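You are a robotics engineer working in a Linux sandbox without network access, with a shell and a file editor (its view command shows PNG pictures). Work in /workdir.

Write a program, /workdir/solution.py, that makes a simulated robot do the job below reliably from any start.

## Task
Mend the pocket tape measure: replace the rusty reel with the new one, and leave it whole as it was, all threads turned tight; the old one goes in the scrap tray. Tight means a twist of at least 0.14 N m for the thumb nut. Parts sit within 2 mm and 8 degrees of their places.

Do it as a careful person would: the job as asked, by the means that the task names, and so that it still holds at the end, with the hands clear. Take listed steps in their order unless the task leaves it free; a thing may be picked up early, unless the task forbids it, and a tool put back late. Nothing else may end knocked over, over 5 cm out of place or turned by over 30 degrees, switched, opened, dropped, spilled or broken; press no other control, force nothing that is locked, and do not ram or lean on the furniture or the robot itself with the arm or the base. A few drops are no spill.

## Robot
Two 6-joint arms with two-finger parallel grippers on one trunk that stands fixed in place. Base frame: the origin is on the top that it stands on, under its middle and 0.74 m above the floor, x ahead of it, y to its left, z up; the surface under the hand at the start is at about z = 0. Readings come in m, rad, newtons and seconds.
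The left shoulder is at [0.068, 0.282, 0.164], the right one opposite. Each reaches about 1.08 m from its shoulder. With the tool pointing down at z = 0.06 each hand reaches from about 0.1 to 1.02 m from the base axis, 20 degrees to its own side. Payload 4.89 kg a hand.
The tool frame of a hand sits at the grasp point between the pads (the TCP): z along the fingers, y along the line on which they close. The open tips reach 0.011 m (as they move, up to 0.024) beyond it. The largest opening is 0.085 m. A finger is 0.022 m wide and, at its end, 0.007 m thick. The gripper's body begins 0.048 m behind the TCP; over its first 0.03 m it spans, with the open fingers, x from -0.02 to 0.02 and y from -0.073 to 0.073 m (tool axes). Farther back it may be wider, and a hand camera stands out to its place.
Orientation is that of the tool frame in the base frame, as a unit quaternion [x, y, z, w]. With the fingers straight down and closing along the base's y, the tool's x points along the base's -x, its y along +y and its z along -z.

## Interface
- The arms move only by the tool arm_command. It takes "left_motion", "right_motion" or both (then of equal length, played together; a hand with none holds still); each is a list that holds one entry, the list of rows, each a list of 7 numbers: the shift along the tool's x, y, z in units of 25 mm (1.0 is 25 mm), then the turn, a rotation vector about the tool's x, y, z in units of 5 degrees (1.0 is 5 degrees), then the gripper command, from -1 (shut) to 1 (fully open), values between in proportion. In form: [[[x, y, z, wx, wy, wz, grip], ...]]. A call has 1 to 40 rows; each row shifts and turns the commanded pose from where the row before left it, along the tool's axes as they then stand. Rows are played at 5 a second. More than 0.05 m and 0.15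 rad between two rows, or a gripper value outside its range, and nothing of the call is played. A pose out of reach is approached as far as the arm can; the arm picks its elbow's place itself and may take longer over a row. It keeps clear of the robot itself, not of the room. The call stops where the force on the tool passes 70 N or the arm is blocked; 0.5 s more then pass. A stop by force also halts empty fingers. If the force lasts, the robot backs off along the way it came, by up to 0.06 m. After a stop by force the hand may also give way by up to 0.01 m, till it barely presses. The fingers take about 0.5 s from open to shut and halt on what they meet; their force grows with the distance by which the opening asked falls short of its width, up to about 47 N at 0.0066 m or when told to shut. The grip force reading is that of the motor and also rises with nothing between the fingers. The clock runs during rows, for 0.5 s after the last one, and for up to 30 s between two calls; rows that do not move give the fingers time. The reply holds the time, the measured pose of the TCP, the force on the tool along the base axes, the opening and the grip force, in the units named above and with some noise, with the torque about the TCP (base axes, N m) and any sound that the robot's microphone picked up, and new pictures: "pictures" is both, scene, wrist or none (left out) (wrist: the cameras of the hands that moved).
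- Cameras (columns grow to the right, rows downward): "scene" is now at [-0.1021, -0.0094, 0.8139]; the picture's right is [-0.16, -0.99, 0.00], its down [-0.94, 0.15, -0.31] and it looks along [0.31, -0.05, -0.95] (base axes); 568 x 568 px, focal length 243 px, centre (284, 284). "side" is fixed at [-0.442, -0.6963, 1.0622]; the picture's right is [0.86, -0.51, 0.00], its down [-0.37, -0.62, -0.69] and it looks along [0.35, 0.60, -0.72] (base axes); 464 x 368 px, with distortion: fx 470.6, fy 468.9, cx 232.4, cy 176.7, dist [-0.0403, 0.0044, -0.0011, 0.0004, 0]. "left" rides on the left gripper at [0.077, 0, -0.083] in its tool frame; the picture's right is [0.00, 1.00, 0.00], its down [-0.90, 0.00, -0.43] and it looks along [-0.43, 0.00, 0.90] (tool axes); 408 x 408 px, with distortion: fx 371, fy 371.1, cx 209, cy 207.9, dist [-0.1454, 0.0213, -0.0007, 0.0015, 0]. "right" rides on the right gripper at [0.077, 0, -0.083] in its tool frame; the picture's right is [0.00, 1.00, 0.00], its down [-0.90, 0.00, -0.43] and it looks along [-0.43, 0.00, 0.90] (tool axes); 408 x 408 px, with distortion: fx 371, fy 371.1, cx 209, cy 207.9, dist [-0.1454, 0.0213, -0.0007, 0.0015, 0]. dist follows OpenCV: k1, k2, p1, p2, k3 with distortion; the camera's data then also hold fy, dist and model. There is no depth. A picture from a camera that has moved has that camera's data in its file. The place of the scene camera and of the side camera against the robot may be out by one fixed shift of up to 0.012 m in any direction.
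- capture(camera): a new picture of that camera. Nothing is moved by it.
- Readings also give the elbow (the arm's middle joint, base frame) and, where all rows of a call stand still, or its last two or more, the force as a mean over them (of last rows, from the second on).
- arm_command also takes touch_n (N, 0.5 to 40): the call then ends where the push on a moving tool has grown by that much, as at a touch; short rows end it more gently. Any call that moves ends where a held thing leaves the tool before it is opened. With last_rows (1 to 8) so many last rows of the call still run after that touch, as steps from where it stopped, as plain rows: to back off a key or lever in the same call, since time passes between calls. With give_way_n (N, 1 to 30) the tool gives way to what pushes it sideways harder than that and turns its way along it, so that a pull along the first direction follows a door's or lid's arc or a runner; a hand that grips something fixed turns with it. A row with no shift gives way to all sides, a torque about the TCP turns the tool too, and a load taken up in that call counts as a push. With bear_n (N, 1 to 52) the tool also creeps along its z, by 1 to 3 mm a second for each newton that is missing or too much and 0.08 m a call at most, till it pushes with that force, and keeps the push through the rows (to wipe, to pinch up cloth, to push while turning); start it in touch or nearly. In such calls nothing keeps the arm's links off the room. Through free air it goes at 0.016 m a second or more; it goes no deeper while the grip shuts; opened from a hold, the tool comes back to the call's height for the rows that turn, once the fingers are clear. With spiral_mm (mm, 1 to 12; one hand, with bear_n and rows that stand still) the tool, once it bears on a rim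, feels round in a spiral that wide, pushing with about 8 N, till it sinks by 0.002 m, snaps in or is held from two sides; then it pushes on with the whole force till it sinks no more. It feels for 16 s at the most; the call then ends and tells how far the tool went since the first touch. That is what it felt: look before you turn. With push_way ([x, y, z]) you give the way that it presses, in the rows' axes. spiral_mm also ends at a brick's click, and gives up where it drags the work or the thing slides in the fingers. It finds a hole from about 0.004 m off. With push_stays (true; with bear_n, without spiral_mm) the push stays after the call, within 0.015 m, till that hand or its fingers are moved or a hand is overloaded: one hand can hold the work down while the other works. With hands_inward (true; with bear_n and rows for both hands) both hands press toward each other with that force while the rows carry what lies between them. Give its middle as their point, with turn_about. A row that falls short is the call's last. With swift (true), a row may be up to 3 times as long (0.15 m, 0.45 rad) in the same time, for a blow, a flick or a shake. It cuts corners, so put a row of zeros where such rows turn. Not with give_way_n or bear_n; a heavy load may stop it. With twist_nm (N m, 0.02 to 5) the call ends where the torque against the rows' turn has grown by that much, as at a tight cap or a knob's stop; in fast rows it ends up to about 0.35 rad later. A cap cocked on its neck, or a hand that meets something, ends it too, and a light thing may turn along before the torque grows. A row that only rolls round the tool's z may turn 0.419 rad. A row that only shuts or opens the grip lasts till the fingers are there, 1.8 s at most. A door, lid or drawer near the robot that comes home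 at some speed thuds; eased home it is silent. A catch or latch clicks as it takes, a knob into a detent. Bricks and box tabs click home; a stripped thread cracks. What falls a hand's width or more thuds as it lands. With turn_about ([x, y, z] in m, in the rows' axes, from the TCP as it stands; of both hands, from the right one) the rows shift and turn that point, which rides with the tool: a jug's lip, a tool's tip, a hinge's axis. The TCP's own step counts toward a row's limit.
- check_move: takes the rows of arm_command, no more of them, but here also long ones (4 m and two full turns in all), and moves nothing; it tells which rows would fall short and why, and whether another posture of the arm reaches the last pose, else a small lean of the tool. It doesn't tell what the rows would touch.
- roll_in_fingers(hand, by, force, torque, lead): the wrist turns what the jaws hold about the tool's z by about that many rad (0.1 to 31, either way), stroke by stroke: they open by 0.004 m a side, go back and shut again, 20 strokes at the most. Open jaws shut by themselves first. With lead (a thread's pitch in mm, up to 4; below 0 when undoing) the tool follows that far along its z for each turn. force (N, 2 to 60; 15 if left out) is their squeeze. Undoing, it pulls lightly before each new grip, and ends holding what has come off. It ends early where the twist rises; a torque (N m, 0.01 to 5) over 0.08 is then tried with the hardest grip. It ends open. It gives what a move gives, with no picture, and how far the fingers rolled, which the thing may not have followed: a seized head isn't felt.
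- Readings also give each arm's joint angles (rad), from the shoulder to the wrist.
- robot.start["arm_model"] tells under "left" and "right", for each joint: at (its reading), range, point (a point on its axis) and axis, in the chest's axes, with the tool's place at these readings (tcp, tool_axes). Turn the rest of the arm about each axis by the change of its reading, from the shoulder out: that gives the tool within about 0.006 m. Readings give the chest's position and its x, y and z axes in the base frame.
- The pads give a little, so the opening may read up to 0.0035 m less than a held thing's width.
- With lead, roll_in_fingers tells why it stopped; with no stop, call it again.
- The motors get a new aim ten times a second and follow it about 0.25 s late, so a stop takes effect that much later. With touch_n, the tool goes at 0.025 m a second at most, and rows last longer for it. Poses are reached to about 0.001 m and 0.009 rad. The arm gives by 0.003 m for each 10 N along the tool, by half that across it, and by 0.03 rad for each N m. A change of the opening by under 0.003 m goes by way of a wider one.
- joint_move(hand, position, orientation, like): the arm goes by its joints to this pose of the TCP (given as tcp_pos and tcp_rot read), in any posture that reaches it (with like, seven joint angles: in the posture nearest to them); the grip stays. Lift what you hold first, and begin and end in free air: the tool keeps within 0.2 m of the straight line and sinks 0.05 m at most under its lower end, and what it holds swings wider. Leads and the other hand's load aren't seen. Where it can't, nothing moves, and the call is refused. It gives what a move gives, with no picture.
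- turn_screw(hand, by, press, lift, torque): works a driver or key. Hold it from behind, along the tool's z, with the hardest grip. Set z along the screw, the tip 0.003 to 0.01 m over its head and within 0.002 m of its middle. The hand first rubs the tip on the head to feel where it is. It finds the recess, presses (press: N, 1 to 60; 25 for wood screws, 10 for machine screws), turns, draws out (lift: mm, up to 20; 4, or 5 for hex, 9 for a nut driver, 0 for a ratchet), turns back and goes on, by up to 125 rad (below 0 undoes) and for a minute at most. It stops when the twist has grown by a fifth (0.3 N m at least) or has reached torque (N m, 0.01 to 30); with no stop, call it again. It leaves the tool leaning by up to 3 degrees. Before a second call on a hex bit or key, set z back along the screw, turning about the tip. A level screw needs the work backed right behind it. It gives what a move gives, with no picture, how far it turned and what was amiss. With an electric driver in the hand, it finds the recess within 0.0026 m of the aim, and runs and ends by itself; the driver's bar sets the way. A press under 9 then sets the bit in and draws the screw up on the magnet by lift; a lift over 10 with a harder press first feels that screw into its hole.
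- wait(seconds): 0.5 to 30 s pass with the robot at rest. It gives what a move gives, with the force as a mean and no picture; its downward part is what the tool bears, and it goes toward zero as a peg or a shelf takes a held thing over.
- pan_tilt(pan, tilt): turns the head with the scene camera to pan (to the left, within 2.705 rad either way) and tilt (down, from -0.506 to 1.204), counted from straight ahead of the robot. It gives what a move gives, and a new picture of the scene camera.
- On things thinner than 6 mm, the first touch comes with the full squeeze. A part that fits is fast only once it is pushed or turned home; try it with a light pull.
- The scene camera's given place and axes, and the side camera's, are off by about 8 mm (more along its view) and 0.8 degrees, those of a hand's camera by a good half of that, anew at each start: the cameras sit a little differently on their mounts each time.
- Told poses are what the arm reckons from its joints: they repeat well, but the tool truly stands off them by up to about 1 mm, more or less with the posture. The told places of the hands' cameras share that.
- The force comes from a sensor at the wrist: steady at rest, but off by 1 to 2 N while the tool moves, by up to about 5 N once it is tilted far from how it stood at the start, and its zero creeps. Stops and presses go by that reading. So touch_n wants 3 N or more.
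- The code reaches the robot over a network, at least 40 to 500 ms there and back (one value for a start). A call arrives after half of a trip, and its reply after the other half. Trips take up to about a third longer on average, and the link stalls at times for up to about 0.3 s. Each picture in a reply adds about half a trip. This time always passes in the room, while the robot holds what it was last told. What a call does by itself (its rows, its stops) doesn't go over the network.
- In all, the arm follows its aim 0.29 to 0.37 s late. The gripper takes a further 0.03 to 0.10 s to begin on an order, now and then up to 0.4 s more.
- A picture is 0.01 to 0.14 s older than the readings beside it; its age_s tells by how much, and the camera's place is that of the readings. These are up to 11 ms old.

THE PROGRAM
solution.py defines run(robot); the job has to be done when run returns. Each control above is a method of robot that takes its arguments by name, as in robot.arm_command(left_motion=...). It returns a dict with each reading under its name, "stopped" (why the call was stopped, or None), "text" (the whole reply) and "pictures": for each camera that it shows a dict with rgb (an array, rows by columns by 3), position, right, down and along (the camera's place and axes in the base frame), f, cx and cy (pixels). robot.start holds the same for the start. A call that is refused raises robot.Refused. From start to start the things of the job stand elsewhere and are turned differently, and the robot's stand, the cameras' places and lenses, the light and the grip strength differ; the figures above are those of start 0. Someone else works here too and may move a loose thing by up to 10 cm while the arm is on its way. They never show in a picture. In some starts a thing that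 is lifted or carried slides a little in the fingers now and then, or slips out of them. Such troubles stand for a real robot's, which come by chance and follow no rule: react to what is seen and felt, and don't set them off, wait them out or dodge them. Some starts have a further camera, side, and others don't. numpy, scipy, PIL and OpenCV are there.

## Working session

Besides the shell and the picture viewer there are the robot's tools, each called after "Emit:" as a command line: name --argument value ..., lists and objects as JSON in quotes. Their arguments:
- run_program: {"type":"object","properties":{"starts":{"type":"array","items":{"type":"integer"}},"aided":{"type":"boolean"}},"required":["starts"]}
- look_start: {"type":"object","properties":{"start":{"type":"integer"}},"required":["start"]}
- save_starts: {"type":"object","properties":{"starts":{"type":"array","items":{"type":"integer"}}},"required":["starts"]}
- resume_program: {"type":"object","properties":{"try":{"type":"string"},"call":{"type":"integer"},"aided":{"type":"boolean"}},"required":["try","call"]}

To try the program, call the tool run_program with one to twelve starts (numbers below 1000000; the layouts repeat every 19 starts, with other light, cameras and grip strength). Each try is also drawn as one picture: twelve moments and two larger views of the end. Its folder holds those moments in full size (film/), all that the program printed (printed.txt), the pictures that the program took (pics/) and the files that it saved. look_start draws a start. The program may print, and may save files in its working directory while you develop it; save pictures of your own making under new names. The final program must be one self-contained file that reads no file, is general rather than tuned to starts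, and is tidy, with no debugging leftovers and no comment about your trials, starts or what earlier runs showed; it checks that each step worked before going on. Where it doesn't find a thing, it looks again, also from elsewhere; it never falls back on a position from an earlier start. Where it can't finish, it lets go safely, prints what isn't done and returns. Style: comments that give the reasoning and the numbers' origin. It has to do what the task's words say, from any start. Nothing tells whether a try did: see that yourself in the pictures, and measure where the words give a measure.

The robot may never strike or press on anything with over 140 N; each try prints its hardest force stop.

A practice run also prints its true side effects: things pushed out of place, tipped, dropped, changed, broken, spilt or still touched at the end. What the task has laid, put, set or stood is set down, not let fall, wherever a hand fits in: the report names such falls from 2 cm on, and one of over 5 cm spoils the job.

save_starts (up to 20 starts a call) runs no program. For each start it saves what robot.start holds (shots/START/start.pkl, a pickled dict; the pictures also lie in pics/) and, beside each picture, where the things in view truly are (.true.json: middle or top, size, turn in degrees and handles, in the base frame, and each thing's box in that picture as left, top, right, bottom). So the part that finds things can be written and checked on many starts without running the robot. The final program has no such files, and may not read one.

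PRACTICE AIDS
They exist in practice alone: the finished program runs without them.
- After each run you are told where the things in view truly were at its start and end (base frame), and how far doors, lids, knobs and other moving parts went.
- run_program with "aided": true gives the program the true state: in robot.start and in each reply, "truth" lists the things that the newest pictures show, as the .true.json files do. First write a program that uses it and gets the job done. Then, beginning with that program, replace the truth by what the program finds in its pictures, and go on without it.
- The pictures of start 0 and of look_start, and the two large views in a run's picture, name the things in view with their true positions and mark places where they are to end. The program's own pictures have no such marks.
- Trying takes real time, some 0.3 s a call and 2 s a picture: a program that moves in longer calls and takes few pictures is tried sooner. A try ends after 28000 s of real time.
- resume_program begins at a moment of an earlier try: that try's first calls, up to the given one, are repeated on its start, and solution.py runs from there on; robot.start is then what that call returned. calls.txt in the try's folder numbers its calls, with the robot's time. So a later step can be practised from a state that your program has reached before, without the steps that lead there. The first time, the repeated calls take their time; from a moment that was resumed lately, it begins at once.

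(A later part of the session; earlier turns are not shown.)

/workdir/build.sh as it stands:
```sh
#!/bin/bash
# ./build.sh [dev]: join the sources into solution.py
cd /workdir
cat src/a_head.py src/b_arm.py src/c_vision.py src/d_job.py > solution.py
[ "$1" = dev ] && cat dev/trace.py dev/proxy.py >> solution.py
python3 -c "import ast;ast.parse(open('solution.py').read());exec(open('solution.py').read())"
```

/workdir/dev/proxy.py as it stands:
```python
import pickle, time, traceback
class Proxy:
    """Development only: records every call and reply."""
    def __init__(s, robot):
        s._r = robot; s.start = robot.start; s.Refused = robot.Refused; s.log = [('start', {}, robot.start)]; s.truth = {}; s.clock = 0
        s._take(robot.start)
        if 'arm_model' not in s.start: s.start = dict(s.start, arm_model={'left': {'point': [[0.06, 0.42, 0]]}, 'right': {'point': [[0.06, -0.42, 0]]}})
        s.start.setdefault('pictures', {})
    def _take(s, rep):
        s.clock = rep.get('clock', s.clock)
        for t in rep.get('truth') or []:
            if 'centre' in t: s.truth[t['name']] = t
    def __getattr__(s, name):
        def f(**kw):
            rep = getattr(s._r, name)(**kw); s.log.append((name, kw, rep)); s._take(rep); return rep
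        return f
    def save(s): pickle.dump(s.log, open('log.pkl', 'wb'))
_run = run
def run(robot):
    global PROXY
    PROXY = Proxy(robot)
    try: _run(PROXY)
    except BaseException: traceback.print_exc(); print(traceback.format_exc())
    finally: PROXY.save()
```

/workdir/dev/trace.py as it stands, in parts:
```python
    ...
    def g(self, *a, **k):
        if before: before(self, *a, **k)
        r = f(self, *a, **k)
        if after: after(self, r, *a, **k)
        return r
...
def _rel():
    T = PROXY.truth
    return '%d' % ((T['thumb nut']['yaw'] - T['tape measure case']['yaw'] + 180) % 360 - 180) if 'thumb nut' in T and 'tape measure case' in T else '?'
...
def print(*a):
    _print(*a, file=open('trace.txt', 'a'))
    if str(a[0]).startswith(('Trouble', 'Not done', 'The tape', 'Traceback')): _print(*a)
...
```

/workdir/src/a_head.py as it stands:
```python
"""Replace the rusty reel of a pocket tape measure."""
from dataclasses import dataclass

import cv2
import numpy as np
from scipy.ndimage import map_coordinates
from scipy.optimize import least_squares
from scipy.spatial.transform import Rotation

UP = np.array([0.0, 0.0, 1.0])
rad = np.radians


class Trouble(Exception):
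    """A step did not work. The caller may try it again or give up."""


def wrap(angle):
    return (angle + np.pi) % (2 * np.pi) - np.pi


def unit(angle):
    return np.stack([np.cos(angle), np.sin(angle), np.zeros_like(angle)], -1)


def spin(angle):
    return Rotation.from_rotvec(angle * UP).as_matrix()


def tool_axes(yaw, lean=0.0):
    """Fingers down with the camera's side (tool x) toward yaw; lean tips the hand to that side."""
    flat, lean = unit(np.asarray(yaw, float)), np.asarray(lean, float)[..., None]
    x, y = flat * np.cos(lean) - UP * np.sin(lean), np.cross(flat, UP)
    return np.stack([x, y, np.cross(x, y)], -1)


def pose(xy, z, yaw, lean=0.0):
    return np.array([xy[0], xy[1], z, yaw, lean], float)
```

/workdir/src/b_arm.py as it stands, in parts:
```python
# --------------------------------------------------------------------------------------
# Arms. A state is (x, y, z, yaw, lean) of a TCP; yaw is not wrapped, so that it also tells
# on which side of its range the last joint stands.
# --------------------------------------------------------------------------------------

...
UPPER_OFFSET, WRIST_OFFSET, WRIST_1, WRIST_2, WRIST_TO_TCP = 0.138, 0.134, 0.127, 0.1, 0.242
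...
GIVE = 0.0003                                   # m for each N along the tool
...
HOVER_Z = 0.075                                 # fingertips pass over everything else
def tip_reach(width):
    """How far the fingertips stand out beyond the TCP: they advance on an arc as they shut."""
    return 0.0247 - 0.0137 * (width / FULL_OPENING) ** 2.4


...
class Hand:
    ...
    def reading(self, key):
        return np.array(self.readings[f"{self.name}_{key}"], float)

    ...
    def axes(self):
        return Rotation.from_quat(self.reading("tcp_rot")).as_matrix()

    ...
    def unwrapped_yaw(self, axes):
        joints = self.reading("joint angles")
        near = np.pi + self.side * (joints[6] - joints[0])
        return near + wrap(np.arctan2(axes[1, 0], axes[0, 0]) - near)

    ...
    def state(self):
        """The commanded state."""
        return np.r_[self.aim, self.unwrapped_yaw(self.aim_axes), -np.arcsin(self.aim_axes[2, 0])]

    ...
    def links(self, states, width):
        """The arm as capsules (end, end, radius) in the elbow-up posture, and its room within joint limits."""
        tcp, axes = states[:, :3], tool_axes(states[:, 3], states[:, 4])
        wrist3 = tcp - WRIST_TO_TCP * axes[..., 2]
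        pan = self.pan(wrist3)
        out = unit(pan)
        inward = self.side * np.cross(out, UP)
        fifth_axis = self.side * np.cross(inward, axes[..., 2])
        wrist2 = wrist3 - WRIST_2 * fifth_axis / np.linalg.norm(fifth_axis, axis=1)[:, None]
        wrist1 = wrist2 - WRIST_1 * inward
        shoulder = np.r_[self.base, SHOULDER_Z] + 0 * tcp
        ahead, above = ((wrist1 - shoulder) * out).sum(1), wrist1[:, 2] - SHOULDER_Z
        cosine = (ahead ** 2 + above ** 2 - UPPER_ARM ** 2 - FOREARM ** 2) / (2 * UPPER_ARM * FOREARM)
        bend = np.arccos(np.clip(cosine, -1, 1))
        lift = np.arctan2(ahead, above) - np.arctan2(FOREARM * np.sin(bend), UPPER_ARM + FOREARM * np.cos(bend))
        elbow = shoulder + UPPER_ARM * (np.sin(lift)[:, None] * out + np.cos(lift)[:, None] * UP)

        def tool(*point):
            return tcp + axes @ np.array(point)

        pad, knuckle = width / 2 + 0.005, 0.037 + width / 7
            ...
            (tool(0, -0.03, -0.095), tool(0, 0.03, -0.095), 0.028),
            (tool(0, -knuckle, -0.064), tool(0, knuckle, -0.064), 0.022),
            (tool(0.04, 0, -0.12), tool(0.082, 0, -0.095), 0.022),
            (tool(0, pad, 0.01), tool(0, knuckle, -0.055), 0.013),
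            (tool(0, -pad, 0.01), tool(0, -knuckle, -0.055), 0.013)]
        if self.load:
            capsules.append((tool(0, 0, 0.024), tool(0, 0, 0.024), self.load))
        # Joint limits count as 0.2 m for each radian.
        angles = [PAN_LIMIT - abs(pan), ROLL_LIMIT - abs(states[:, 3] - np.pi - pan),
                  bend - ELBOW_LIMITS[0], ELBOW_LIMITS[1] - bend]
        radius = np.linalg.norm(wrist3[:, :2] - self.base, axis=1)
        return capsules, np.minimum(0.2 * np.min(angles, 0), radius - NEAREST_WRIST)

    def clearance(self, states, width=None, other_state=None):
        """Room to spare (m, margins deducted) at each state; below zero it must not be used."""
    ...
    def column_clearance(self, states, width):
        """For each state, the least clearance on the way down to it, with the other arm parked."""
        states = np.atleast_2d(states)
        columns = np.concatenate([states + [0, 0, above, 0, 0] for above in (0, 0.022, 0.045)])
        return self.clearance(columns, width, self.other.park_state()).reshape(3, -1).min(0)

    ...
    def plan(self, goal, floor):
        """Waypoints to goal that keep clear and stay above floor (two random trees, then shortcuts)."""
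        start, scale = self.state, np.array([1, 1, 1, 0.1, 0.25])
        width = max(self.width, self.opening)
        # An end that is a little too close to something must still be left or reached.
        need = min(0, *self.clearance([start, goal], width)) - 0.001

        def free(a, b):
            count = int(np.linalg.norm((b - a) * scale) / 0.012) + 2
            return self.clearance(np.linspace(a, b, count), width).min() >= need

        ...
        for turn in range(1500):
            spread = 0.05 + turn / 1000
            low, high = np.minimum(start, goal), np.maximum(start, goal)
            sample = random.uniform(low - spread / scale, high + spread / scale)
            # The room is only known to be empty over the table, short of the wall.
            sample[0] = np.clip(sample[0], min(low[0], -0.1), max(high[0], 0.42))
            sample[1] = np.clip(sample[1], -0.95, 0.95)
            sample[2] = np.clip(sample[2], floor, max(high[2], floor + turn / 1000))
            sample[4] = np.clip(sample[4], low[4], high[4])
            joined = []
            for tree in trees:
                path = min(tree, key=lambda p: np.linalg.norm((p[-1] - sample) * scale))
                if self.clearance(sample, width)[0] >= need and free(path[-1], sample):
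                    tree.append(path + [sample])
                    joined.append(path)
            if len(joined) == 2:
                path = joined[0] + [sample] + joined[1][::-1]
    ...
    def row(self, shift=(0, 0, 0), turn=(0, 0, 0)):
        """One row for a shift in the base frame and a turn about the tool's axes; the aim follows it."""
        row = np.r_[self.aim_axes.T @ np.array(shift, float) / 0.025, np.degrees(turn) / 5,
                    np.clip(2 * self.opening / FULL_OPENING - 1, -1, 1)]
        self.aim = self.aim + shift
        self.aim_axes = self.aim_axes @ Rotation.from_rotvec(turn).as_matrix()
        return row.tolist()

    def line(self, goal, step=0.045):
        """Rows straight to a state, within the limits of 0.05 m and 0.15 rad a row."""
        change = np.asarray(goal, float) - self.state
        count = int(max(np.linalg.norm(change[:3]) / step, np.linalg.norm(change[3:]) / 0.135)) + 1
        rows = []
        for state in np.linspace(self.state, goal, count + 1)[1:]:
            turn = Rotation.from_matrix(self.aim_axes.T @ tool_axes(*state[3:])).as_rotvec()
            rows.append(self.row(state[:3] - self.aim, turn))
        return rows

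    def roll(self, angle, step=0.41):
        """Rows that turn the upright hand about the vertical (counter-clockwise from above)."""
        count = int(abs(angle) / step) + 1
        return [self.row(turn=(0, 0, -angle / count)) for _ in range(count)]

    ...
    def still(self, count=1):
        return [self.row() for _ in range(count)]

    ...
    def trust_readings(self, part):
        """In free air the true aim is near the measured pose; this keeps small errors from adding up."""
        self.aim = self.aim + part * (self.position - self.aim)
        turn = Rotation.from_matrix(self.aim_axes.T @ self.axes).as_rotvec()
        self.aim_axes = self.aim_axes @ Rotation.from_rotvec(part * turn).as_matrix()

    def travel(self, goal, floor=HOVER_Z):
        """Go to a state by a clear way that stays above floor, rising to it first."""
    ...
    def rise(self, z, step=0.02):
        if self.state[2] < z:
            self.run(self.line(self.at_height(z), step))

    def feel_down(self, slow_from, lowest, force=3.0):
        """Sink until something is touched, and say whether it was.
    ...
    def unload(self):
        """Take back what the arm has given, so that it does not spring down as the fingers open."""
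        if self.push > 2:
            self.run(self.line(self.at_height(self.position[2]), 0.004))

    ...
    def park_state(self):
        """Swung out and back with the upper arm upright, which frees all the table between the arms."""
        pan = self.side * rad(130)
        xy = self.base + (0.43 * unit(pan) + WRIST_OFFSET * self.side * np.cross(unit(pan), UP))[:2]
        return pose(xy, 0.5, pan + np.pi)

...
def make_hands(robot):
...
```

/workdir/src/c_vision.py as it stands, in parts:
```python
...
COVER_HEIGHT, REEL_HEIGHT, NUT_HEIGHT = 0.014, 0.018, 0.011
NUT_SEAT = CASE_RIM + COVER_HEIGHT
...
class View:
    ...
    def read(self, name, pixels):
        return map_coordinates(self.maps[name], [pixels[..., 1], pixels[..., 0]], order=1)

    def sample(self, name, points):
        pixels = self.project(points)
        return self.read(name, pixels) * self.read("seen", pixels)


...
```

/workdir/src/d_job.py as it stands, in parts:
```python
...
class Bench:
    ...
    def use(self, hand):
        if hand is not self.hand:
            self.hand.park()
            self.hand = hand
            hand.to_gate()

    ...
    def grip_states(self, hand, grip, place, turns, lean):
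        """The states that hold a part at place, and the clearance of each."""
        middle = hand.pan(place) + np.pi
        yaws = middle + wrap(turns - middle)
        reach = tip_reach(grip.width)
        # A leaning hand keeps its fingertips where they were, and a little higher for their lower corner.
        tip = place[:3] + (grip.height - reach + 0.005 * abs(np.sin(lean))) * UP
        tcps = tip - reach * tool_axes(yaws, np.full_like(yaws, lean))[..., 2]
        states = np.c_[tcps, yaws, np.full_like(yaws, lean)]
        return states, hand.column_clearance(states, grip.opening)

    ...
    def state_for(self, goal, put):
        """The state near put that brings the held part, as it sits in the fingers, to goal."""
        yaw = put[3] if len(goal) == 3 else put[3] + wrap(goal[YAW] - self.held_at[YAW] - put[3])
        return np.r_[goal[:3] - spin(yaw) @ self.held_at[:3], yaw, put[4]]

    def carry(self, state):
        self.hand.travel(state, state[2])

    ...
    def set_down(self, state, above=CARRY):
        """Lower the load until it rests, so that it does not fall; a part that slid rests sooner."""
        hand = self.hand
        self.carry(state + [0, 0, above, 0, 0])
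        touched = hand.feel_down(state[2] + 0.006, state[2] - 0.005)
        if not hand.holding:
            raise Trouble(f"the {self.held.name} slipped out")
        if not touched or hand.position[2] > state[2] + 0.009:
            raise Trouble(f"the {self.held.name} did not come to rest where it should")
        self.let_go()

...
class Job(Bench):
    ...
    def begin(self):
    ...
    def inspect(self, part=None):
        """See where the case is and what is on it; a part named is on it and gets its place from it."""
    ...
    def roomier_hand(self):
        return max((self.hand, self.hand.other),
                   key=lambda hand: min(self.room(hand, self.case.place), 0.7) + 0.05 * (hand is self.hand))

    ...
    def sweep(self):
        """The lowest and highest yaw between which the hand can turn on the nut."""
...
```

```bash
cd /workdir && grep -h -o "HARD [^ ]*" runs/018_start{1,2,3,5,6,7,8}/trace.txt | tr '\n' ' '; echo; cat > dev/exp_top.py <<'E'

def _mzs(h, n=2):
    out=[h.reading('moment')[2]]
    for _ in range(n):
        h.readings.update(h.robot.wait(seconds=0.5)); out.append(h.reading('moment')[2])
    return np.array(out)
def run(robot):
    job=Job(robot)
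    job.begin(); job.use(job.roomier_hand()); job.inspect(); H=job.hand
    c=job.case.place.copy()
    def rel():
        robot.capture(camera=H.name); return _rel()
    low,high=job.sweep(); print('sweep',np.degrees([low,high]),rel())
    def steps(a,n,zero,F):
        for k in range(n):
            deeper=H.row(GIVE*np.clip(H.push-F,-8,8)*UP)
            s=H.run([deeper]+H.roll(rad(a),0.12)); m=_mzs(H)-zero
            print('  hand %.1f'%np.degrees(H.unwrapped_yaw(H.axes)),'rel',rel(),'case',PROXY.truth['tape measure case']['yaw'],'Mz',m*1000,'w%.1f'%(H.width*1000),H.reading('wrist_force'),H.position*1000,s)
    opening=0 if int(c[0]*1000)%2 else 0.008
    for opening in (opening,0.008-opening):
        print('opening',opening)
        H.opening=opening
        H.travel(pose(c,HOVER_Z,high)); zero=_mzs(H,6).mean()
        seated = NUT_SEAT + NUT_HEIGHT + tip_reach(0)
        H.feel_down(seated+0.008,seated-0.004)
        H.run(H.still(8),bear_n=50)
        steps(-12,11,zero,58)
        print('back'); steps(12,3,zero,58)
        H.unload(); H.rise(HOVER_Z); H.trust_readings(1)
E
cat src/a_head.py src/b_arm.py src/c_vision.py src/d_job.py dev/trace.py dev/exp_top.py dev/proxy.py > solution.py; python3 -c "exec(open('/workdir/solution.py').read())"
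```

```text
HARD 0.28@58N:-151 HARD 0.27@57N:-102 HARD 0.39@57N:128 HARD 0.40@56N:125 HARD 0.43@58N:117 HARD 0.27@59N:-72 HARD 0.35@57N:100 HARD 0.35@56N:98 HARD 0.39@56N:91 HARD 0.36@56N:83 HARD 0.25@57N:-153 HARD 0.24@55N:3 HARD 0.28@59N:-53 HARD 0.26@56N:67 
```

Emit:
run_program --starts '[8,11,6,15]' --aided true

```text
start 8: the program ran to its end; ended at 198 s after 162 calls; force stops 0; side effects: none; picture: runs/022_start8/film.png
truly, at the start (base frame, m): tape measure case middle [0.251, 0.077, 0.017], turned -92.0 degrees; new reel middle [0.088, 0.265, 0.013], turned -102.0 degrees; tape measure cover middle [0.251, 0.077, 0.018], turned -92.0 degrees; thumb nut middle [0.251, 0.078, 0.031], turned -92.0 degrees; scrap tray top [0.132, 0.01, 0.004], turned 92.0 degrees; pocket tape measure leaflet middle [0.426, -0.053, 0.133], turned -89.0 degrees; blue tray middle [0.213, 0.833, 0.015], turned -90.0 degrees
truly, at the end (base frame, m): tape measure case middle [0.246, 0.088, 0.017], turned -118.0 degrees; new reel middle [0.088, 0.265, 0.013], turned -102.0 degrees; tape measure cover middle [0.246, 0.088, 0.018], turned -118.0 degrees; thumb nut middle [0.247, 0.089, 0.031], turned -90.0 degrees; rusty reel middle [0.24, 0.084, 0.012], turned -118.0 degrees; scrap tray top [0.132, 0.01, 0.004], turned 92.0 degrees; scrap tray middle [0.132, 0.01, 0.013], turned 92.0 degrees; pocket tape measure leaflet middle [0.426, -0.053, 0.133], turned -89.0 degrees; refill tray middle [0.116, 0.244, 0.006], turned -108.0 degrees

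start 11: the program ran to its end; ended at 180 s after 162 calls; force stops 1, the hardest at 70 N; side effects: none; picture: runs/022_start11/film.png
truly, at the start (base frame, m): tape measure case middle [0.244, 0.129, 0.017], turned -137.0 degrees; new reel middle [0.179, 0.346, 0.009], turned 49.0 degrees; tape measure cover middle [0.244, 0.129, 0.018], turned -137.0 degrees; thumb nut middle [0.245, 0.129, 0.031], turned -137.0 degrees; rusty reel middle [0.238, 0.126, 0.012], turned -137.0 degrees; scrap tray top [0.08, -0.194, 0.004], turned -101.0 degrees; pocket tape measure leaflet middle [0.428, -0.089, 0.133], turned -83.0 degrees
truly, at the end (base frame, m): tape measure case middle [0.25, 0.147, 0.017], turned -151.0 degrees; new reel middle [0.179, 0.346, 0.009], turned 49.0 degrees; tape measure cover middle [0.25, 0.147, 0.018], turned -151.0 degrees; thumb nut middle [0.252, 0.148, 0.031], turned -162.0 degrees; rusty reel middle [0.243, 0.147, 0.012], turned -151.0 degrees; scrap tray top [0.08, -0.194, 0.004], turned -101.0 degrees; refill tray middle [0.072, 0.192, 0.006], turned -100.0 degrees; pocket tape measure leaflet middle [0.428, -0.089, 0.133], turned -83.0 degrees; scrap tray middle [0.08, -0.194, 0.013], turned -101.0 degrees

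start 6: the program ran to its end; ended at 205 s after 162 calls; force stops 0; side effects: none; picture: runs/022_start6/film.png
truly, at the start (base frame, m): tape measure case middle [0.24, 0.034, 0.017], turned -69.0 degrees; new reel middle [0.225, 0.133, 0.009], turned 30.0 degrees; tape measure cover middle [0.24, 0.034, 0.018], turned -69.0 degrees; thumb nut middle [0.239, 0.035, 0.031], turned -69.0 degrees; rusty reel middle [0.239, 0.027, 0.012], turned -69.0 degrees; scrap tray top [0.091, -0.149, 0.004], turned -116.0 degrees; pocket tape measure leaflet middle [0.427, 0.079, 0.133], turned -97.0 degrees
truly, at the end (base frame, m): tape measure case middle [0.239, 0.043, 0.017], turned -97.0 degrees; new reel middle [0.225, 0.133, 0.009], turned 30.0 degrees; tape measure cover middle [0.239, 0.043, 0.018], turned -97.0 degrees; thumb nut middle [0.239, 0.044, 0.031], turned -65.0 degrees; rusty reel middle [0.235, 0.037, 0.012], turned -97.0 degrees; scrap tray top [0.091, -0.149, 0.004], turned -116.0 degrees; pocket tape measure leaflet middle [0.427, 0.079, 0.133], turned -97.0 degrees; refill tray middle [0.083, 0.194, 0.006], turned -59.0 degrees; scrap tray middle [0.091, -0.149, 0.013], turned -116.0 degrees

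start 15: the program ran to its end; ended at 181 s after 162 calls; force stops 0; side effects: none; picture: runs/022_start15/film.png
truly, at the start (base frame, m): tape measure case middle [0.228, 0.094, 0.017], turned -121.0 degrees; new reel middle [0.11, 0.208, 0.013], turned -165.0 degrees; tape measure cover middle [0.228, 0.094, 0.018], turned -121.0 degrees; thumb nut middle [0.229, 0.095, 0.031], turned -121.0 degrees; scrap tray top [0.126, -0.172, 0.004], turned -80.0 degrees; pocket tape measure leaflet middle [0.403, 0.045, 0.133], turned -85.0 degrees
truly, at the end (base frame, m): tape measure case middle [0.227, 0.104, 0.017], turned -146.0 degrees; new reel middle [0.11, 0.208, 0.013], turned -165.0 degrees; tape measure cover middle [0.227, 0.104, 0.018], turned -146.0 degrees; thumb nut middle [0.228, 0.105, 0.031], turned -157.0 degrees; rusty reel middle [0.22, 0.103, 0.012], turned -146.0 degrees; scrap tray top [0.126, -0.172, 0.004], turned -80.0 degrees; pocket tape measure leaflet middle [0.403, 0.045, 0.133], turned -85.0 degrees; refill tray middle [0.118, 0.238, 0.006], turned -83.0 degrees; scrap tray middle [0.126, -0.172, 0.013], turned -80.0 degrees
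```

```bash
cd /workdir && for s in 8 11 6 15; do echo == $s; cut -c1-200 runs/022_start$s/trace.txt | tail -n +4; done
```

```text
== 8
sweep [ 68.9 398.9] 0
opening 0.008
  hand 386.9 rel -7 case -95.0 Mz [295.7 115.7  45.7] w7.7 [-3.3 -4.1 54.1] [251.9  81.   60.5] None
  hand 375.1 rel -10 case -96.0 Mz [295.7 125.7  75.7] w8.1 [ 0.1 -3.3 55.2] [253.2  81.2  60.4] None
  hand 363.0 rel -11 case -97.0 Mz [335.7 155.7  95.7] w8.1 [ 2.  -3.5 57.3] [254.3  80.9  60.3] None
  hand 351.2 rel -12 case -98.0 Mz [365.7 215.7 135.7] w8.1 [ 4.5 -4.7 57.6] [254.9  80.8  60.4] None
  hand 339.1 rel -12 case -99.0 Mz [345.7 185.7 125.7] w8.1 [ 6.8 -6.6 57.7] [255.1  80.4  60.3] None
  hand 327.0 rel -12 case -100.0 Mz [365.7 205.7 135.7] w8.1 [ 5.5 -8.9 58.5] [255.   79.8  60.4] None
  hand 315.0 rel -12 case -105.0 Mz [355.7 195.7 115.7] w7.7 [ 2.2 -6.5 58.1] [253.9  80.7  60.3] None
  hand 303.1 rel -12 case -106.0 Mz [315.7 165.7 125.7] w7.7 [ 2.3 -7.9 58.3] [253.7  80.1  60.4] None
  hand 290.9 rel -12 case -107.0 Mz [395.7 185.7 135.7] w7.7 [-0.1 -9.3 58.5] [253.7  80.   60.4] None
  hand 279.1 rel -13 case -108.0 Mz [345.7 195.7 155.7] w8.1 [-1.8 -9.5 58.6] [252.6  80.1  60.2] None
  hand 267.0 rel -12 case -110.0 Mz [295.7 155.7 105.7] w8.7 [-3.6 -6.4 55.9] [251.5  80.8  59.9] None
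back
  hand 278.8 rel -12 case -109.0 Mz [-254.3  -84.3   -4.3] w8.4 [-1.4 -2.6 56.5] [252.9  82.4  60. ] None
  hand 290.6 rel -9 case -108.0 Mz [-284.3 -104.3  -44.3] w8.7 [ 0.6 -1.4 56.6] [253.6  82.8  60.2] None
  hand 302.6 rel 2 case -107.0 Mz [-214.3  -94.3  -64.3] w9.6 [ 2.   1.2 57.9] [254.2  83.4  60. ] None
opening 0.0
  hand 387.1 rel 0 case -112.0 Mz [274.3 134.3  64.3] w0.0 [-3.9 -5.4 53.7] [252.3  80.8  59.9] None
  hand 375.1 rel -2 case -113.0 Mz [254.3 114.3  74.3] w0.0 [-4.7 -6.8 56.2] [252.4  81.   59.9] None
  hand 363.1 rel -3 case -114.0 Mz [294.3 134.3  94.3] w0.0 [-4.5 -6.2 55.7] [252.4  81.1  59.8] None
  hand 351.2 rel -3 case -115.0 Mz [274.3 144.3  94.3] w0.0 [-4.7 -6.9 58.7] [252.2  81.5  59.8] None
  hand 339.1 rel -4 case -116.0 Mz [274.3 144.3  94.3] w0.0 [-6.1 -4.5 57.9] [252.   81.8  60.1] None
  hand 327.1 rel -3 case -117.0 Mz [254.3 124.3  64.3] w0.0 [-3.3 -3.  57.3] [252.1  82.4  59.8] None
  hand 314.9 rel -3 case -118.0 Mz [284.3 124.3  54.3] w0.0 [-4.7 -0.1 57. ] [252.4  82.7  59.8] None
  hand 302.9 rel -4 case -118.0 Mz [324.3 124.3  74.3] w0.0 [-3.6 -1.1 57.2] [252.7  82.7  59.8] None
  hand 291.0 rel -4 case -119.0 Mz [304.3 134.3  94.3] w0.0 [-4.  -2.  59.3] [252.8  82.4  59.8] None
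  hand 278.9 rel -4 case -120.0 Mz [304.3 134.3  84.3] w0.0 [-3.3 -3.8 57.3] [252.8  82.4  59.8] None
  hand 267.0 rel -4 case -121.0 Mz [294.3 144.3  84.3] w0.0 [-3.7 -3.5 57.3] [252.9  82.6  59.8] None
back
  hand 278.5 rel 6 case -120.0 Mz [-185.7  -75.7  -15.7] w0.0 [ 1.9 -1.9 56.3] [254.9  82.4  59.8] None
  hand 290.8 rel 18 case -120.0 Mz [-175.7 -105.7  -55.7] w0.0 [ 8.1  0.3 57.6] [256.4  82.9  59.9] None
  hand 302.6 rel 29 case -119.0 Mz [-175.7 -115.7 -105.7] w0.0 [10.2  1.8 56.9] [257.   83.5  60.1] None
== 11
sweep [ 72.4 402.4] 0
opening 0
  hand 390.5 rel -4 case -138.0 Mz [314.3 194.3 114.3] w0.0 [-3.6 -7.5 54.6] [246.8 129.9  60.2] None
  hand 378.5 rel -6 case -139.0 Mz [334.3 154.3 104.3] w0.0 [-0.7 -6.2 55.9] [247.6 130.1  60.2] None
  hand 366.5 rel -7 case -140.0 Mz [374.3 154.3  64.3] w0.0 [ 0.7 -5.5 55.7] [247.8 130.3  60.2] None
  hand 354.5 rel -8 case -141.0 Mz [394.3 214.3 134.3] w0.0 [ 1.3 -6.3 58. ] [248.  130.2  60.2] None
  hand 342.6 rel -10 case -142.0 Mz [374.3 184.3  94.3] w0.0 [ 1.5 -9.1 58.6] [247.9 130.3  60.2] None
  hand 336.1 rel -11 case -143.0 Mz [ 14.3 -25.7  -5.7] w0.0 [0.  0.3 0.9] [247.8 130.2  60.4] stopped in row 3 (right hand): the force on the tool passed its limit at 70 N (the readings are from afte
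  hand 324.1 rel -11 case -144.0 Mz [54.3 14.3 14.3] w0.0 [-0.1 -1.2  8.3] [248.2 130.5  60.3] None
  hand 311.8 rel -11 case -145.0 Mz [84.3  4.3 14.3] w0.0 [ 1.  -1.3 12. ] [248.3 130.7  60.3] None
  hand 300.0 rel -12 case -145.0 Mz [114.3  34.3   4.3] w0.0 [ 0.7 -2.5 19.2] [248.4 131.   60.2] None
  hand 287.9 rel -11 case -146.0 Mz [144.3  54.3  24.3] w0.0 [ 0.1 -3.1 23.3] [249.1 131.5  60.3] None
  hand 276.2 rel -11 case -147.0 Mz [124.3  24.3   4.3] w0.0 [ 1.  -2.9 28.1] [249.2 132.   60.3] None
back
  hand 287.8 rel -11 case -146.0 Mz [-185.7  -45.7    4.3] w0.0 [-0.2 -2.3 34.7] [249.5 132.7  60.3] None
  hand 300.0 rel -12 case -145.0 Mz [-205.7  -65.7   14.3] w0.0 [-0.7  0.2 39.2] [249.4 133.4  60.3] None
  hand 311.8 rel -11 case -144.0 Mz [-225.7 -185.7  -95.7] w0.0 [-1.4 -1.5 44.2] [249.4 134.2  60.1] None
opening 0.008
  hand 390.7 rel -11 case -145.0 Mz [212.9 112.9  72.9] w8.9 [-5.3 -4.9 54.1] [246.  132.3  60.2] None
  hand 378.6 rel -11 case -145.0 Mz [202.9  12.9  12.9] w9.2 [-2.6 -6.6 57.1] [247.3 132.5  59.8] None
  hand 366.6 rel -12 case -145.0 Mz [162.9  92.9  62.9] w9.9 [ 1.4 -6.5 55.1] [248.1 131.4  59.5] None
  hand 354.6 rel -11 case -146.0 Mz [202.9 132.9  82.9] w10.6 [ 2.5 -7.6 56.7] [248.2 131.4  59.3] None
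  hand 342.8 rel -12 case -146.0 Mz [232.9 132.9 102.9] w10.6 [ 2.1 -8.3 58.7] [248.  131.4  59.3] None
  hand 330.7 rel -11 case -147.0 Mz [222.9 152.9 102.9] w10.6 [-0.1 -9.3 56.9] [247.8 131.5  59.3] None
  hand 318.8 rel -11 case -148.0 Mz [232.9 212.9 122.9] w10.6 [ -0.2 -10.6  59. ] [247.5 131.8  59.3] None
  hand 306.7 rel -12 case -148.0 Mz [322.9 192.9 122.9] w9.9 [-1.7 -7.9 55.9] [247.1 131.4  59.5] None
  hand 294.9 rel -12 case -151.0 Mz [402.9 212.9 152.9] w9.9 [-3.3 -6.4 57.7] [246.7 132.2  59.6] None
  hand 282.9 rel -12 case -152.0 Mz [392.9 252.9 192.9] w9.6 [-5.4 -7.8 58.1] [245.6 132.6  59.7] None
  hand 271.1 rel -12 case -153.0 Mz [412.9 212.9 152.9] w9.2 [-4.4 -7.9 60. ] [246.5 132.9  60. ] None
back
  hand 282.2 rel -11 case -153.0 Mz [-217.1  -67.1    2.9] w9.2 [-1.2 -2.2 56. ] [247.8 134.1  59.9] None
  hand 294.3 rel -11 case -152.0 Mz [-177.1 -177.1  -47.1] w9.9 [-0.5 -1.6 57.3] [248.1 134.8  59.6] None
  hand 306.3 rel -11 case -151.0 Mz [-297.1 -127.1  -47.1] w10.6 [ 2.4 -0.8 58. ] [249.1 135.1  59.5] None
== 6
sweep [ 67.1 397.1] 0
opening 0.008
  hand 392.5 rel -5 case -69.0 Mz [21.4 -8.6 -8.6] w8.2 [-0.9  0.8  1.2] [240.   36.1  60.9] stopped in row 3 (right hand): the held thing left the tool; the commanded pose is now the measured one
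  hand 380.5 rel -4 case -70.0 Mz [51.4  1.4  1.4] w8.2 [-0.2 -0.1  8.4] [241.2  36.   60.6] None
  hand 368.5 rel -4 case -71.0 Mz [71.4 11.4  1.4] w8.2 [ 0.3 -0.3 13.3] [241.2  36.1  60.6] None
  hand 356.4 rel -4 case -71.0 Mz [121.4  41.4  31.4] w8.6 [ 1.6 -2.4 21.7] [241.9  36.1  60.8] None
  hand 344.5 rel -5 case -73.0 Mz [181.4  71.4  31.4] w8.6 [ 1.4 -3.1 26.3] [242.   36.7  60.4] None
  hand 332.5 rel -4 case -76.0 Mz [221.4 101.4  71.4] w8.6 [ 1.3 -3.7 31.2] [242.1  37.2  60.6] None
  hand 320.5 rel -5 case -78.0 Mz [241.4 111.4  71.4] w8.6 [ 0.5 -6.  39. ] [242.4  37.4  60.6] None
  hand 308.7 rel -5 case -81.0 Mz [271.4 121.4  71.4] w8.6 [ 0.5 -5.4 43.2] [242.5  37.5  60.5] None
  hand 296.7 rel -5 case -83.0 Mz [321.4 171.4 101.4] w8.6 [-0.6 -6.3 48.4] [242.3  37.5  60.5] None
  hand 284.8 rel -6 case -86.0 Mz [381.4 191.4 141.4] w8.6 [-3.6 -8.4 56.5] [242.5  37.8  60.2] None
  hand 272.8 rel -6 case -87.0 Mz [361.4 201.4 141.4] w8.6 [-4.1 -8.  56. ] [242.6  37.5  60.1] None
back
  hand 284.3 rel -6 case -86.0 Mz [-238.6  -68.6  -18.6] w8.6 [-2.6 -1.8 57.3] [243.5  39.8  60.2] None
  hand 296.4 rel 0 case -85.0 Mz [-268.6 -118.6  -58.6] w9.4 [-1.3  2.3 56.7] [243.4  40.5  60.3] None
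  hand 308.1 rel 12 case -85.0 Mz [-18.6 -18.6 -18.6] w7.4 [0.6 0.7 2.6] [244.   40.5  60.9] stopped in row 3 (right hand): the held thing left the tool; the commanded pose is now the measured one
opening 0.0
  hand 385.5 rel 5 case -90.0 Mz [258.6 118.6  68.6] w0.0 [-7.2 -2.4 53.6] [239.4  38.4  59.8] None
  hand 373.5 rel 3 case -91.0 Mz [288.6 148.6  98.6] w0.0 [-8.4 -0.5 55.5] [239.8  39.   60. ] None
  hand 361.3 rel 1 case -92.0 Mz [328.6 138.6  78.6] w0.0 [-7.5  0.6 57.5] [240.   39.4  60. ] None
  hand 349.4 rel -2 case -92.0 Mz [318.6 168.6  78.6] w0.0 [-7.3  2.1 56.5] [240.1  39.5  59.9] None
  hand 337.3 rel -2 case -93.0 Mz [328.6 158.6  78.6] w0.0 [-5.3 -0.1 59.2] [240.2  40.1  60. ] None
  hand 325.3 rel -2 case -94.0 Mz [278.6 118.6  68.6] w0.0 [-3.8  2.1 55.4] [240.5  40.2  60. ] None
  hand 313.3 rel -2 case -95.0 Mz [298.6 128.6  58.6] w0.0 [-5.1  2.7 58.6] [241.   40.4  59.9] None
  hand 301.1 rel -2 case -96.0 Mz [288.6 118.6  58.6] w0.0 [-3.8  4.3 58. ] [241.5  40.5  59.9] None
  hand 289.4 rel -1 case -97.0 Mz [278.6  88.6  28.6] w0.0 [-1.5  4.2 57.2] [241.8  40.7  59.9] None
  hand 277.3 rel -1 case -98.0 Mz [268.6 118.6  58.6] w0.0 [-1.5  4.1 58.7] [242.3  40.6  59.9] None
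  hand 265.2 rel -2 case -99.0 Mz [288.6 118.6  38.6] w0.0 [ 1.   3.7 57.8] [242.3  40.4  60. ] None
back
  hand 277.0 rel 9 case -98.0 Mz [-201.4  -81.4  -61.4] w0.0 [ 2.9  0.  58.6] [243.3  39.7  59.9] None
  hand 289.0 rel 21 case -98.0 Mz [-151.4  -71.4  -41.4] w0.0 [ 5.6 -1.5 58.3] [244.2  39.7  60.1] None
  hand 301.0 rel 32 case -97.0 Mz [-151.4 -111.4  -81.4] w0.0 [ 8.2  0.1 56.8] [245.1  39.3  60. ] None
== 15
sweep [ 72. 402.] 0
opening 0.008
  hand 389.9 rel -8 case -124.0 Mz [357.1 157.1  77.1] w7.7 [-3.2 -7.3 55.4] [230.7  97.5  60.6] None
  hand 377.9 rel -10 case -125.0 Mz [297.1 167.1  77.1] w7.7 [-0.5 -5.2 57.2] [231.5  97.8  60.6] None
  hand 366.1 rel -11 case -126.0 Mz [327.1 167.1  67.1] w7.7 [ 3.5 -3.6 56.5] [233.   97.9  60.6] None
  hand 353.9 rel -11 case -127.0 Mz [337.1 177.1  97.1] w7.9 [ 4.5 -7.2 56.6] [233.3  97.6  60.5] None
  hand 342.2 rel -12 case -128.0 Mz [377.1 167.1 117.1] w7.7 [ 7.  -7.  56.8] [233.4  97.1  60.5] None
  hand 330.2 rel -13 case -130.0 Mz [407.1 247.1 127.1] w7.9 [ 4.1 -8.1 60.2] [233.2  96.6  60.7] None
  hand 318.3 rel -13 case -131.0 Mz [337.1 227.1 137.1] w7.9 [  4.1 -10.8  57.8] [232.9  96.4  60.7] None
  hand 306.3 rel -13 case -135.0 Mz [347.1 177.1 107.1] w7.7 [ 2.1 -7.7 57.5] [231.9  97.   60.6] None
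  hand 294.2 rel -13 case -136.0 Mz [357.1 237.1 147.1] w7.7 [-0.9 -9.6 58.9] [231.6  96.6  60.3] None
  hand 282.1 rel -13 case -137.0 Mz [397.1 207.1 167.1] w7.7 [ -1.2 -10.6  58.9] [230.9  96.4  60.3] None
  hand 270.3 rel -14 case -137.0 Mz [327.1 197.1 147.1] w7.7 [-4.  -9.6 59. ] [230.6  96.4  60.3] None
back
  hand 281.7 rel -13 case -137.0 Mz [-182.9  -72.9  -22.9] w8.4 [-0.8 -3.2 54.7] [230.9  98.1  60.4] None
  hand 293.8 rel -13 case -136.0 Mz [-262.9 -142.9  -62.9] w7.9 [-2.3 -0.2 55.9] [231.3  99.7  60.5] None
  hand 305.9 rel -11 case -135.0 Mz [-282.9 -132.9  -92.9] w8.4 [ 0.   0.3 57.6] [231.4  99.8  60.4] None
opening 0.0
  hand 389.9 rel -11 case -139.0 Mz [337.1 147.1  87.1] w0.0 [-3.1 -5.4 55.5] [229.8  98.4  60.3] None
  hand 378.1 rel -11 case -140.0 Mz [257.1 147.1  97.1] w0.0 [-3.2 -6.9 55.5] [229.8  98.5  60.3] None
  hand 365.8 rel -12 case -141.0 Mz [377.1 157.1  87.1] w0.0 [-3.4 -6.6 57.5] [230.   99.   60.2] None
  hand 354.0 rel -12 case -142.0 Mz [307.1 167.1  97.1] w0.0 [-3.8 -4.5 56.9] [229.9  99.1  60.1] None
  hand 342.1 rel -11 case -143.0 Mz [317.1 177.1  97.1] w0.0 [-2.7 -4.6 56.8] [229.8  99.4  60.1] None
  hand 330.2 rel -11 case -144.0 Mz [307.1 147.1  87.1] w0.0 [-3.  -5.2 59.5] [230.1  99.5  60.1] None
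  hand 317.9 rel -11 case -145.0 Mz [267.1 167.1  87.1] w0.0 [-0.1 -4.8 56.7] [230.1  99.4  60.1] None
  hand 306.0 rel -11 case -146.0 Mz [357.1 167.1 117.1] w0.0 [-0.6 -5.2 59.4] [229.9  99.3  60.1] None
  hand 294.2 rel -12 case -146.0 Mz [307.1 147.1  67.1] w0.0 [-3.2 -4.4 57. ] [230.   99.3  60.1] None
  hand 282.2 rel -12 case -147.0 Mz [327.1 167.1  97.1] w0.0 [-3.3 -4.9 59.7] [230.2  99.4  60.1] None
  hand 269.8 rel -12 case -148.0 Mz [347.1 177.1  87.1] w0.0 [-3.3 -4.3 56.7] [230.2  99.5  60.1] None
back
  hand 281.8 rel -12 case -147.0 Mz [-292.9 -112.9  -32.9] w0.0 [-0.4 -2.3 58.2] [230.6 100.2  60.3] None
  hand 293.6 rel -11 case -147.0 Mz [-232.9 -112.9  -32.9] w0.0 [-0.1  1.  57.9] [230.8 100.7  60.3] None
  hand 305.6 rel -11 case -146.0 Mz [-242.9 -102.9  -32.9] w0.0 [ 0.1  0.7 57.4] [230.9 101.1  60.3] None
```

```bash
cd /workdir && cp -r src /workdir/dev/src_before_twohand && python3 - <<'E'
import re
def sub(f,a,b,n=1):
    s=open(f).read(); assert s.count(a)>=1,(f,a); 
    assert n is None or s.count(a)==n,(f,a,s.count(a)); open(f,'w').write(s.replace(a,b))
A='src/a_head.py';B='src/b_arm.py';D='src/d_job.py'
sub(A,'''def tool_axes(yaw, lean=0.0):
    """Fingers down with the camera's side (tool x) toward yaw; lean tips the hand to that side."""
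    flat, lean = unit(np.asarray(yaw, float)), np.asarray(lean, float)[..., None]
    x, y = flat * np.cos(lean) - UP * np.sin(lean), np.cross(flat, UP)
    return np.stack([x, y, np.cross(x, y)], -1)


def pose(xy, z, yaw, lean=0.0):
    return np.array([xy[0], xy[1], z, yaw, lean], float)
''','''def pose(xy, z, yaw, lean=0.0, bank=0.0):
    """A state of a hand: its TCP, and fingers down with the camera's side (tool x) toward yaw.

    lean tips the hand to the camera's side, bank to that of a finger (tool y). The yaw is not wrapped,
    so that it also tells on which side of its range the last joint stands.
    """
    return np.array([xy[0], xy[1], z, yaw, lean, bank], float)


def tool_axes(states):
    return Rotation.from_euler("ZYX", states[..., 3:] + [0, 0, np.pi]).as_matrix()


def raised(states, by):
    return states + [0, 0, by, 0, 0, 0]
''')
sub(B,'''# Arms. A state is (x, y, z, yaw, lean) of a TCP; yaw is not wrapped, so that it also tells
# on which side of its range the last joint stands.
''','''# The arms.
''')
sub(B,'''        return np.r_[self.aim, self.unwrapped_yaw(self.aim_axes), -np.arcsin(self.aim_axes[2, 0])]''',
'''        x, y, z = self.aim_axes[2]
        return pose(self.aim, self.aim[2], self.unwrapped_yaw(self.aim_axes), -np.arcsin(x), np.arctan2(-y, -z))''')
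sub(B,"tool_axes(states[:, 3], states[:, 4])","tool_axes(states)",2)
sub(B,'''        wrist2 = wrist3 - WRIST_2 * fifth_axis / np.linalg.norm(fifth_axis, axis=1)[:, None]
''','''        wrist2 = wrist3 - WRIST_2 * fifth_axis / np.linalg.norm(fifth_axis, axis=1)[:, None]
        upright_roll = states[:, 3] - np.pi - pan
        roll = np.arctan2(-(fifth_axis * axes[..., 1]).sum(1), -(fifth_axis * axes[..., 0]).sum(1))
        roll = upright_roll + wrap(roll - upright_roll)
''')
sub(B,"ROLL_LIMIT - abs(states[:, 3] - np.pi - pan),\n                  bend","ROLL_LIMIT - abs(roll), bend")
sub(B,"[states + [0, 0, above, 0, 0] for above","[raised(states, above) for above")
sub(B,"np.array([1, 1, 1, 0.1, 0.25])","np.array([1, 1, 1, 0.1, 0.25, 0.25])")
sub(B,"sample[4] = np.clip(sample[4], low[4], high[4])","sample[4:] = np.clip(sample[4:], low[4:], high[4:])")
sub(B,"tool_axes(*state[3:])","tool_axes(state)")
sub(D,'''        tcps = tip - reach * tool_axes(yaws, np.full_like(yaws, lean))[..., 2]
        states = np.c_[tcps, yaws, np.full_like(yaws, lean)]
''','''        states = np.array([pose(tip, tip[2], yaw, lean) for yaw in yaws])
        states[:, :3] -= reach * tool_axes(states)[..., 2]
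''')
sub(D,"spin(yaw) @ self.held_at[:3], yaw, put[4]]","spin(yaw) @ self.held_at[:3], yaw, put[4:]]")
sub(D,"self.carry(state + [0, 0, above, 0, 0])","self.carry(raised(state, above))")
E
./build.sh dev && cat > dev/kin1.py <<'E'
import pickle,sys,types
m=types.ModuleType('sol'); sys.modules['sol']=m; g=m.__dict__
exec(''.join(open(f'/workdir/src/{f}').read() for f in ('a_head.py','b_arm.py','c_vision.py','d_job.py')),g); globals().update({k:v for k,v in g.items() if not k.startswith('__')})
np.set_printoptions(precision=1,suppress=True,linewidth=220)
if __name__=='__main__':
  for run in ('020_start8','021_start8'):
    log=pickle.load(open(f'/workdir/runs/{run}/log.pkl','rb'))
    rb=types.SimpleNamespace(start=log[0][2]); L,R=make_hands(rb)
    for i,(n,kw,rep) in enumerate(log):
        L.readings.update(rep)
        if i>40 and ('right_motion' in kw or n=='joint_move'):
            for h in (L,R): h.aim,h.aim_axes=h.position,h.axes
            s=R.state; assert np.allclose(tool_axes(s),R.axes,atol=1e-6)
            caps,jr=R.links(s[None],0)
            o=R.clearance(s,0,L.park_state())
            print(i,s[:3]*1000,np.degrees(s[3:]),'J',np.degrees(R.reading('joint angles')),'elbow err',(caps[5][0][0]-R.reading('elbow'))*1000,'room %.1f %.1f'%(jr[0]*1000,o[0]*1000),'short' if 'reach' in rep['text'] else '')
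E
python3 dev/kin1.py
```

```text
45 [-114.  -835.2  498.8] [49.8 -0.3  0.4] J [-129.9   -3.9    0.    70.9   66.7   90.3    0.3] elbow err [-5.3  4.5  0.1] room 10.7 10.7 
46 [ 249.9 -199.1  299.8] [180.2  -0.1 -57.8] J [-39.5 -49.    0.  130.6  36.1  49.5 -57.2] elbow err [-4.6 -4.7 -0.2] room -28.3 -28.3 
47 [252.1 -35.9 200.9] [179.9   0.1 -57.9] J [ 12.3 -22.6   0.  154.  150.3  34.1  22.3] elbow err [ 2.1 -6.7 -0.4] room 22.5 22.5 
48 [252.1 -23.9 123.7] [179.9   0.1 -57.9] J [ 15.2   3.7   0.  159.2 185.7  35.2  27.1] elbow err [ 1.8 -6.7 -0. ] room 4.5 -3.3 short
49 [252.1 -24.  123.8] [180.    0.2 -58. ] J [ 15.2   3.7   0.  159.2 185.7  35.1  27.1] elbow err [ 1.8 -6.7 -0. ] room 4.4 -3.5 short
50 [250.   39.2  50.8] [179.9   0.1 -57.9] J [ 28.3  35.8   0.  150.2 223.1  41.8  45.4] elbow err [ 2.7 -6.3 -0.2] room 35.7 35.7 
51 [250.1  39.2  43.2] [180.1   0.2 -58.4] J [ 28.   38.4   0.  149.9 225.7  41.3  45.3] elbow err [ 3.  -6.   0.2] room 36.7 36.7 
52 [250.1  38.9  42.9] [180.1   0.2 -58.9] J [ 27.8  39.1   0.  149.9 226.8  40.8  45.3] elbow err [ 3.3 -6.  -0.1] room 36.6 36.6 
258 [250.6  39.   50.5] [180.    0.2 -57.9] J [ 28.2  35.9   0.  150.1 223.1  41.7  45.3] elbow err [ 3.1 -6.6  0.8] room 35.8 35.8 
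259 [249.9 -11.2  51. ] [179.9   0.1 -58. ] J [ 18.2  33.6   0.  158.3 218.5  36.4  31.8] elbow err [ 2.6 -6.1 -0.2] room 7.5 7.5 
260 [250.1 -15.7  72.1] [179.9   0.1 -58. ] J [ 17.2  25.3   0.  159.3 210.   35.9  30.3] elbow err [ 2.  -7.1  0.1] room 3.8 -0.3 short
261 [250.2 -15.6  72.1] [179.9   0.1 -58. ] J [ 17.2  25.3   0.  159.3 210.   36.   30.3] elbow err [ 3.  -7.1 -0.1] room 3.9 -0.1 short
262 [250.1 -15.6  72.1] [179.9   0.1 -58. ] J [ 17.2  25.3   0.  159.3 210.   36.   30.3] elbow err [ 2.1 -7.1  0. ] room 3.8 -0.2 short
267 [ 250.  -250.6  400.3] [179.8  -0.   -0. ] J [ 10.  -36.2   0.  106.   69.8  90.   10.2] elbow err [ 1.5 -6.4 -0.3] room 34.6 34.6 
268 [ 350.5 -549.2  449.6] [179.8  -0.1   0. ] J [-48.9 -24.6   0.   93.5  68.8  90.1 -48.7] elbow err [-5.3 -5.   0.5] room 98.4 98.4 
319 [ 350.4 -548.9  449.6] [179.8  -0.1   0.1] J [-48.8 -24.7   0.   93.5  68.9  90.1 -48.7] elbow err [-6.  -4.6  0.3] room 98.0 98.0 
320 [ 250.1 -199.7  299.6] [180.   -0.  -57.9] J [-39.9 -49.2   0.  130.7  35.9  49.5 -57.6] elbow err [-4.4 -4.9 -0.5] room -29.3 -29.3 
321 [257.1 -35.5 200.8] [180.1   0.1 -57.7] J [ 12.1 -21.6   0.  153.4 150.2  34.1  21.9] elbow err [ 1.8 -7.2  0.3] room 24.8 24.8 
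322 [256.6 -22.5 110.9] [180.1   0.1 -57.9] J [ 15.3   8.7   0.  159.  190.4  35.2  27.1] elbow err [ 1.5 -6.8  0.2] room 5.2 -1.2 
323 [257.3 -21.3 105.1] [180.1   0.1 -57.9] J [ 15.5  11.3   0.  158.9 193.2  35.3  27.4] elbow err [ 1.5 -7.  -0.2] room 5.3 -0.4 short
324 [256.8  34.5  53.2] [180.1   0.1 -57.9] J [ 26.8  34.6   0.  150.4 220.7  40.9  43.5] elbow err [ 3.2 -6.4  0.1] room 34.9 34.9 
325 [256.7  34.5  42.3] [180.1   0.1 -58. ] J [ 26.7  37.6   0.  150.1 223.4  40.8  43.4] elbow err [ 2.6 -6.4 -0.2] room 36.1 36.1 
326 [256.5  34.   41.3] [180.1   0.3 -58.5] J [ 26.5  38.5   0.  150.1 224.7  40.3  43.4] elbow err [ 3.3 -5.8 -1. ] room 35.8 35.8 
397 [257.   34.9  52.2] [180.1   0.1 -57.9] J [ 26.8  34.8   0.  150.3 220.9  40.9  43.5] elbow err [ 3.6 -6.6  0. ] room 35.3 35.3 
398 [256.4 -11.4  52.6] [180.   -0.  -57.9] J [ 17.8  32.2   0.  157.7 215.8  36.2  31. ] elbow err [ 1.5 -6.9 -0.3] room 9.6 9.6 
399 [256.5 -20.2  98.1] [180.   -0.  -57.9] J [ 15.7  14.2   0.  159.  196.6  35.4  27.9] elbow err [ 1.8 -6.8  0. ] room 4.8 -0.6 short
400 [256.5 -34.2 199.6] [180.2  -0.  -57.9] J [ 12.4 -21.1   0.  153.5 151.3  34.2  22.4] elbow err [ 2.1 -6.9  0.7] room 24.3 24.3 
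401 [ 249.8 -200.   299.7] [179.9   0.1 -57.9] J [-40.4 -49.3   0.  130.7  35.5  49.8 -58.1] elbow err [-4.9 -5.3 -0.2] room -30.0 -30.0 
52 [-114.5 -834.3  499.4] [49.9  0.1 -0.3] J [-130.3   -4.4    0.    71.3   67.    89.7   -0.2] elbow err [-4.9  5.  -0.4] room 9.0 9.0 
53 [ 249.8 -200.3  299.4] [180.   -0.  -57.9] J [-40.3 -49.2   0.  130.7  35.6  49.8 -57.9] elbow err [-4.5 -4.7 -0.6] room -29.6 -29.6 
54 [252.1 -34.7 201.1] [180.   -0.  -57.8] J [ 12.6 -22.2   0.  153.8 150.8  34.3  22.9] elbow err [ 1.2 -7.2  0.6] room 23.1 23.1 
55 [252.1 -21.3 125.7] [180.   -0.  -57.9] J [ 15.8   3.6   0.  158.7 185.9  35.5  28.1] elbow err [ 2.5 -6.5  0.1] room 6.0 -0.4 
56 [251.8  27.4  52.5] [180.   -0.  -57.9] J [ 26.   34.7   0.  151.9 221.5  40.5  42.6] elbow err [ 3.9 -6.1 -0.8] room 29.6 29.6 
57 [252.2  27.6  43.6] [179.9   0.1 -58.1] J [ 25.9  37.6   0.  151.7 224.3  40.2  42.5] elbow err [ 2.8 -5.9  0.1] room 30.8 30.8 
58 [251.6  27.1  42.5] [180.1   0.5 -59. ] J [ 25.5  39.1   0.  151.7 226.5  39.4  42.4] elbow err [ 2.9 -6.5 -0.2] room 30.5 30.5 
192 [252.3  27.7  52.4] [179.9  -0.1 -57.9] J [ 26.   34.7   0.  151.9 221.5  40.4  42.6] elbow err [ 3.9 -5.6 -0.1] room 29.9 29.9 
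```

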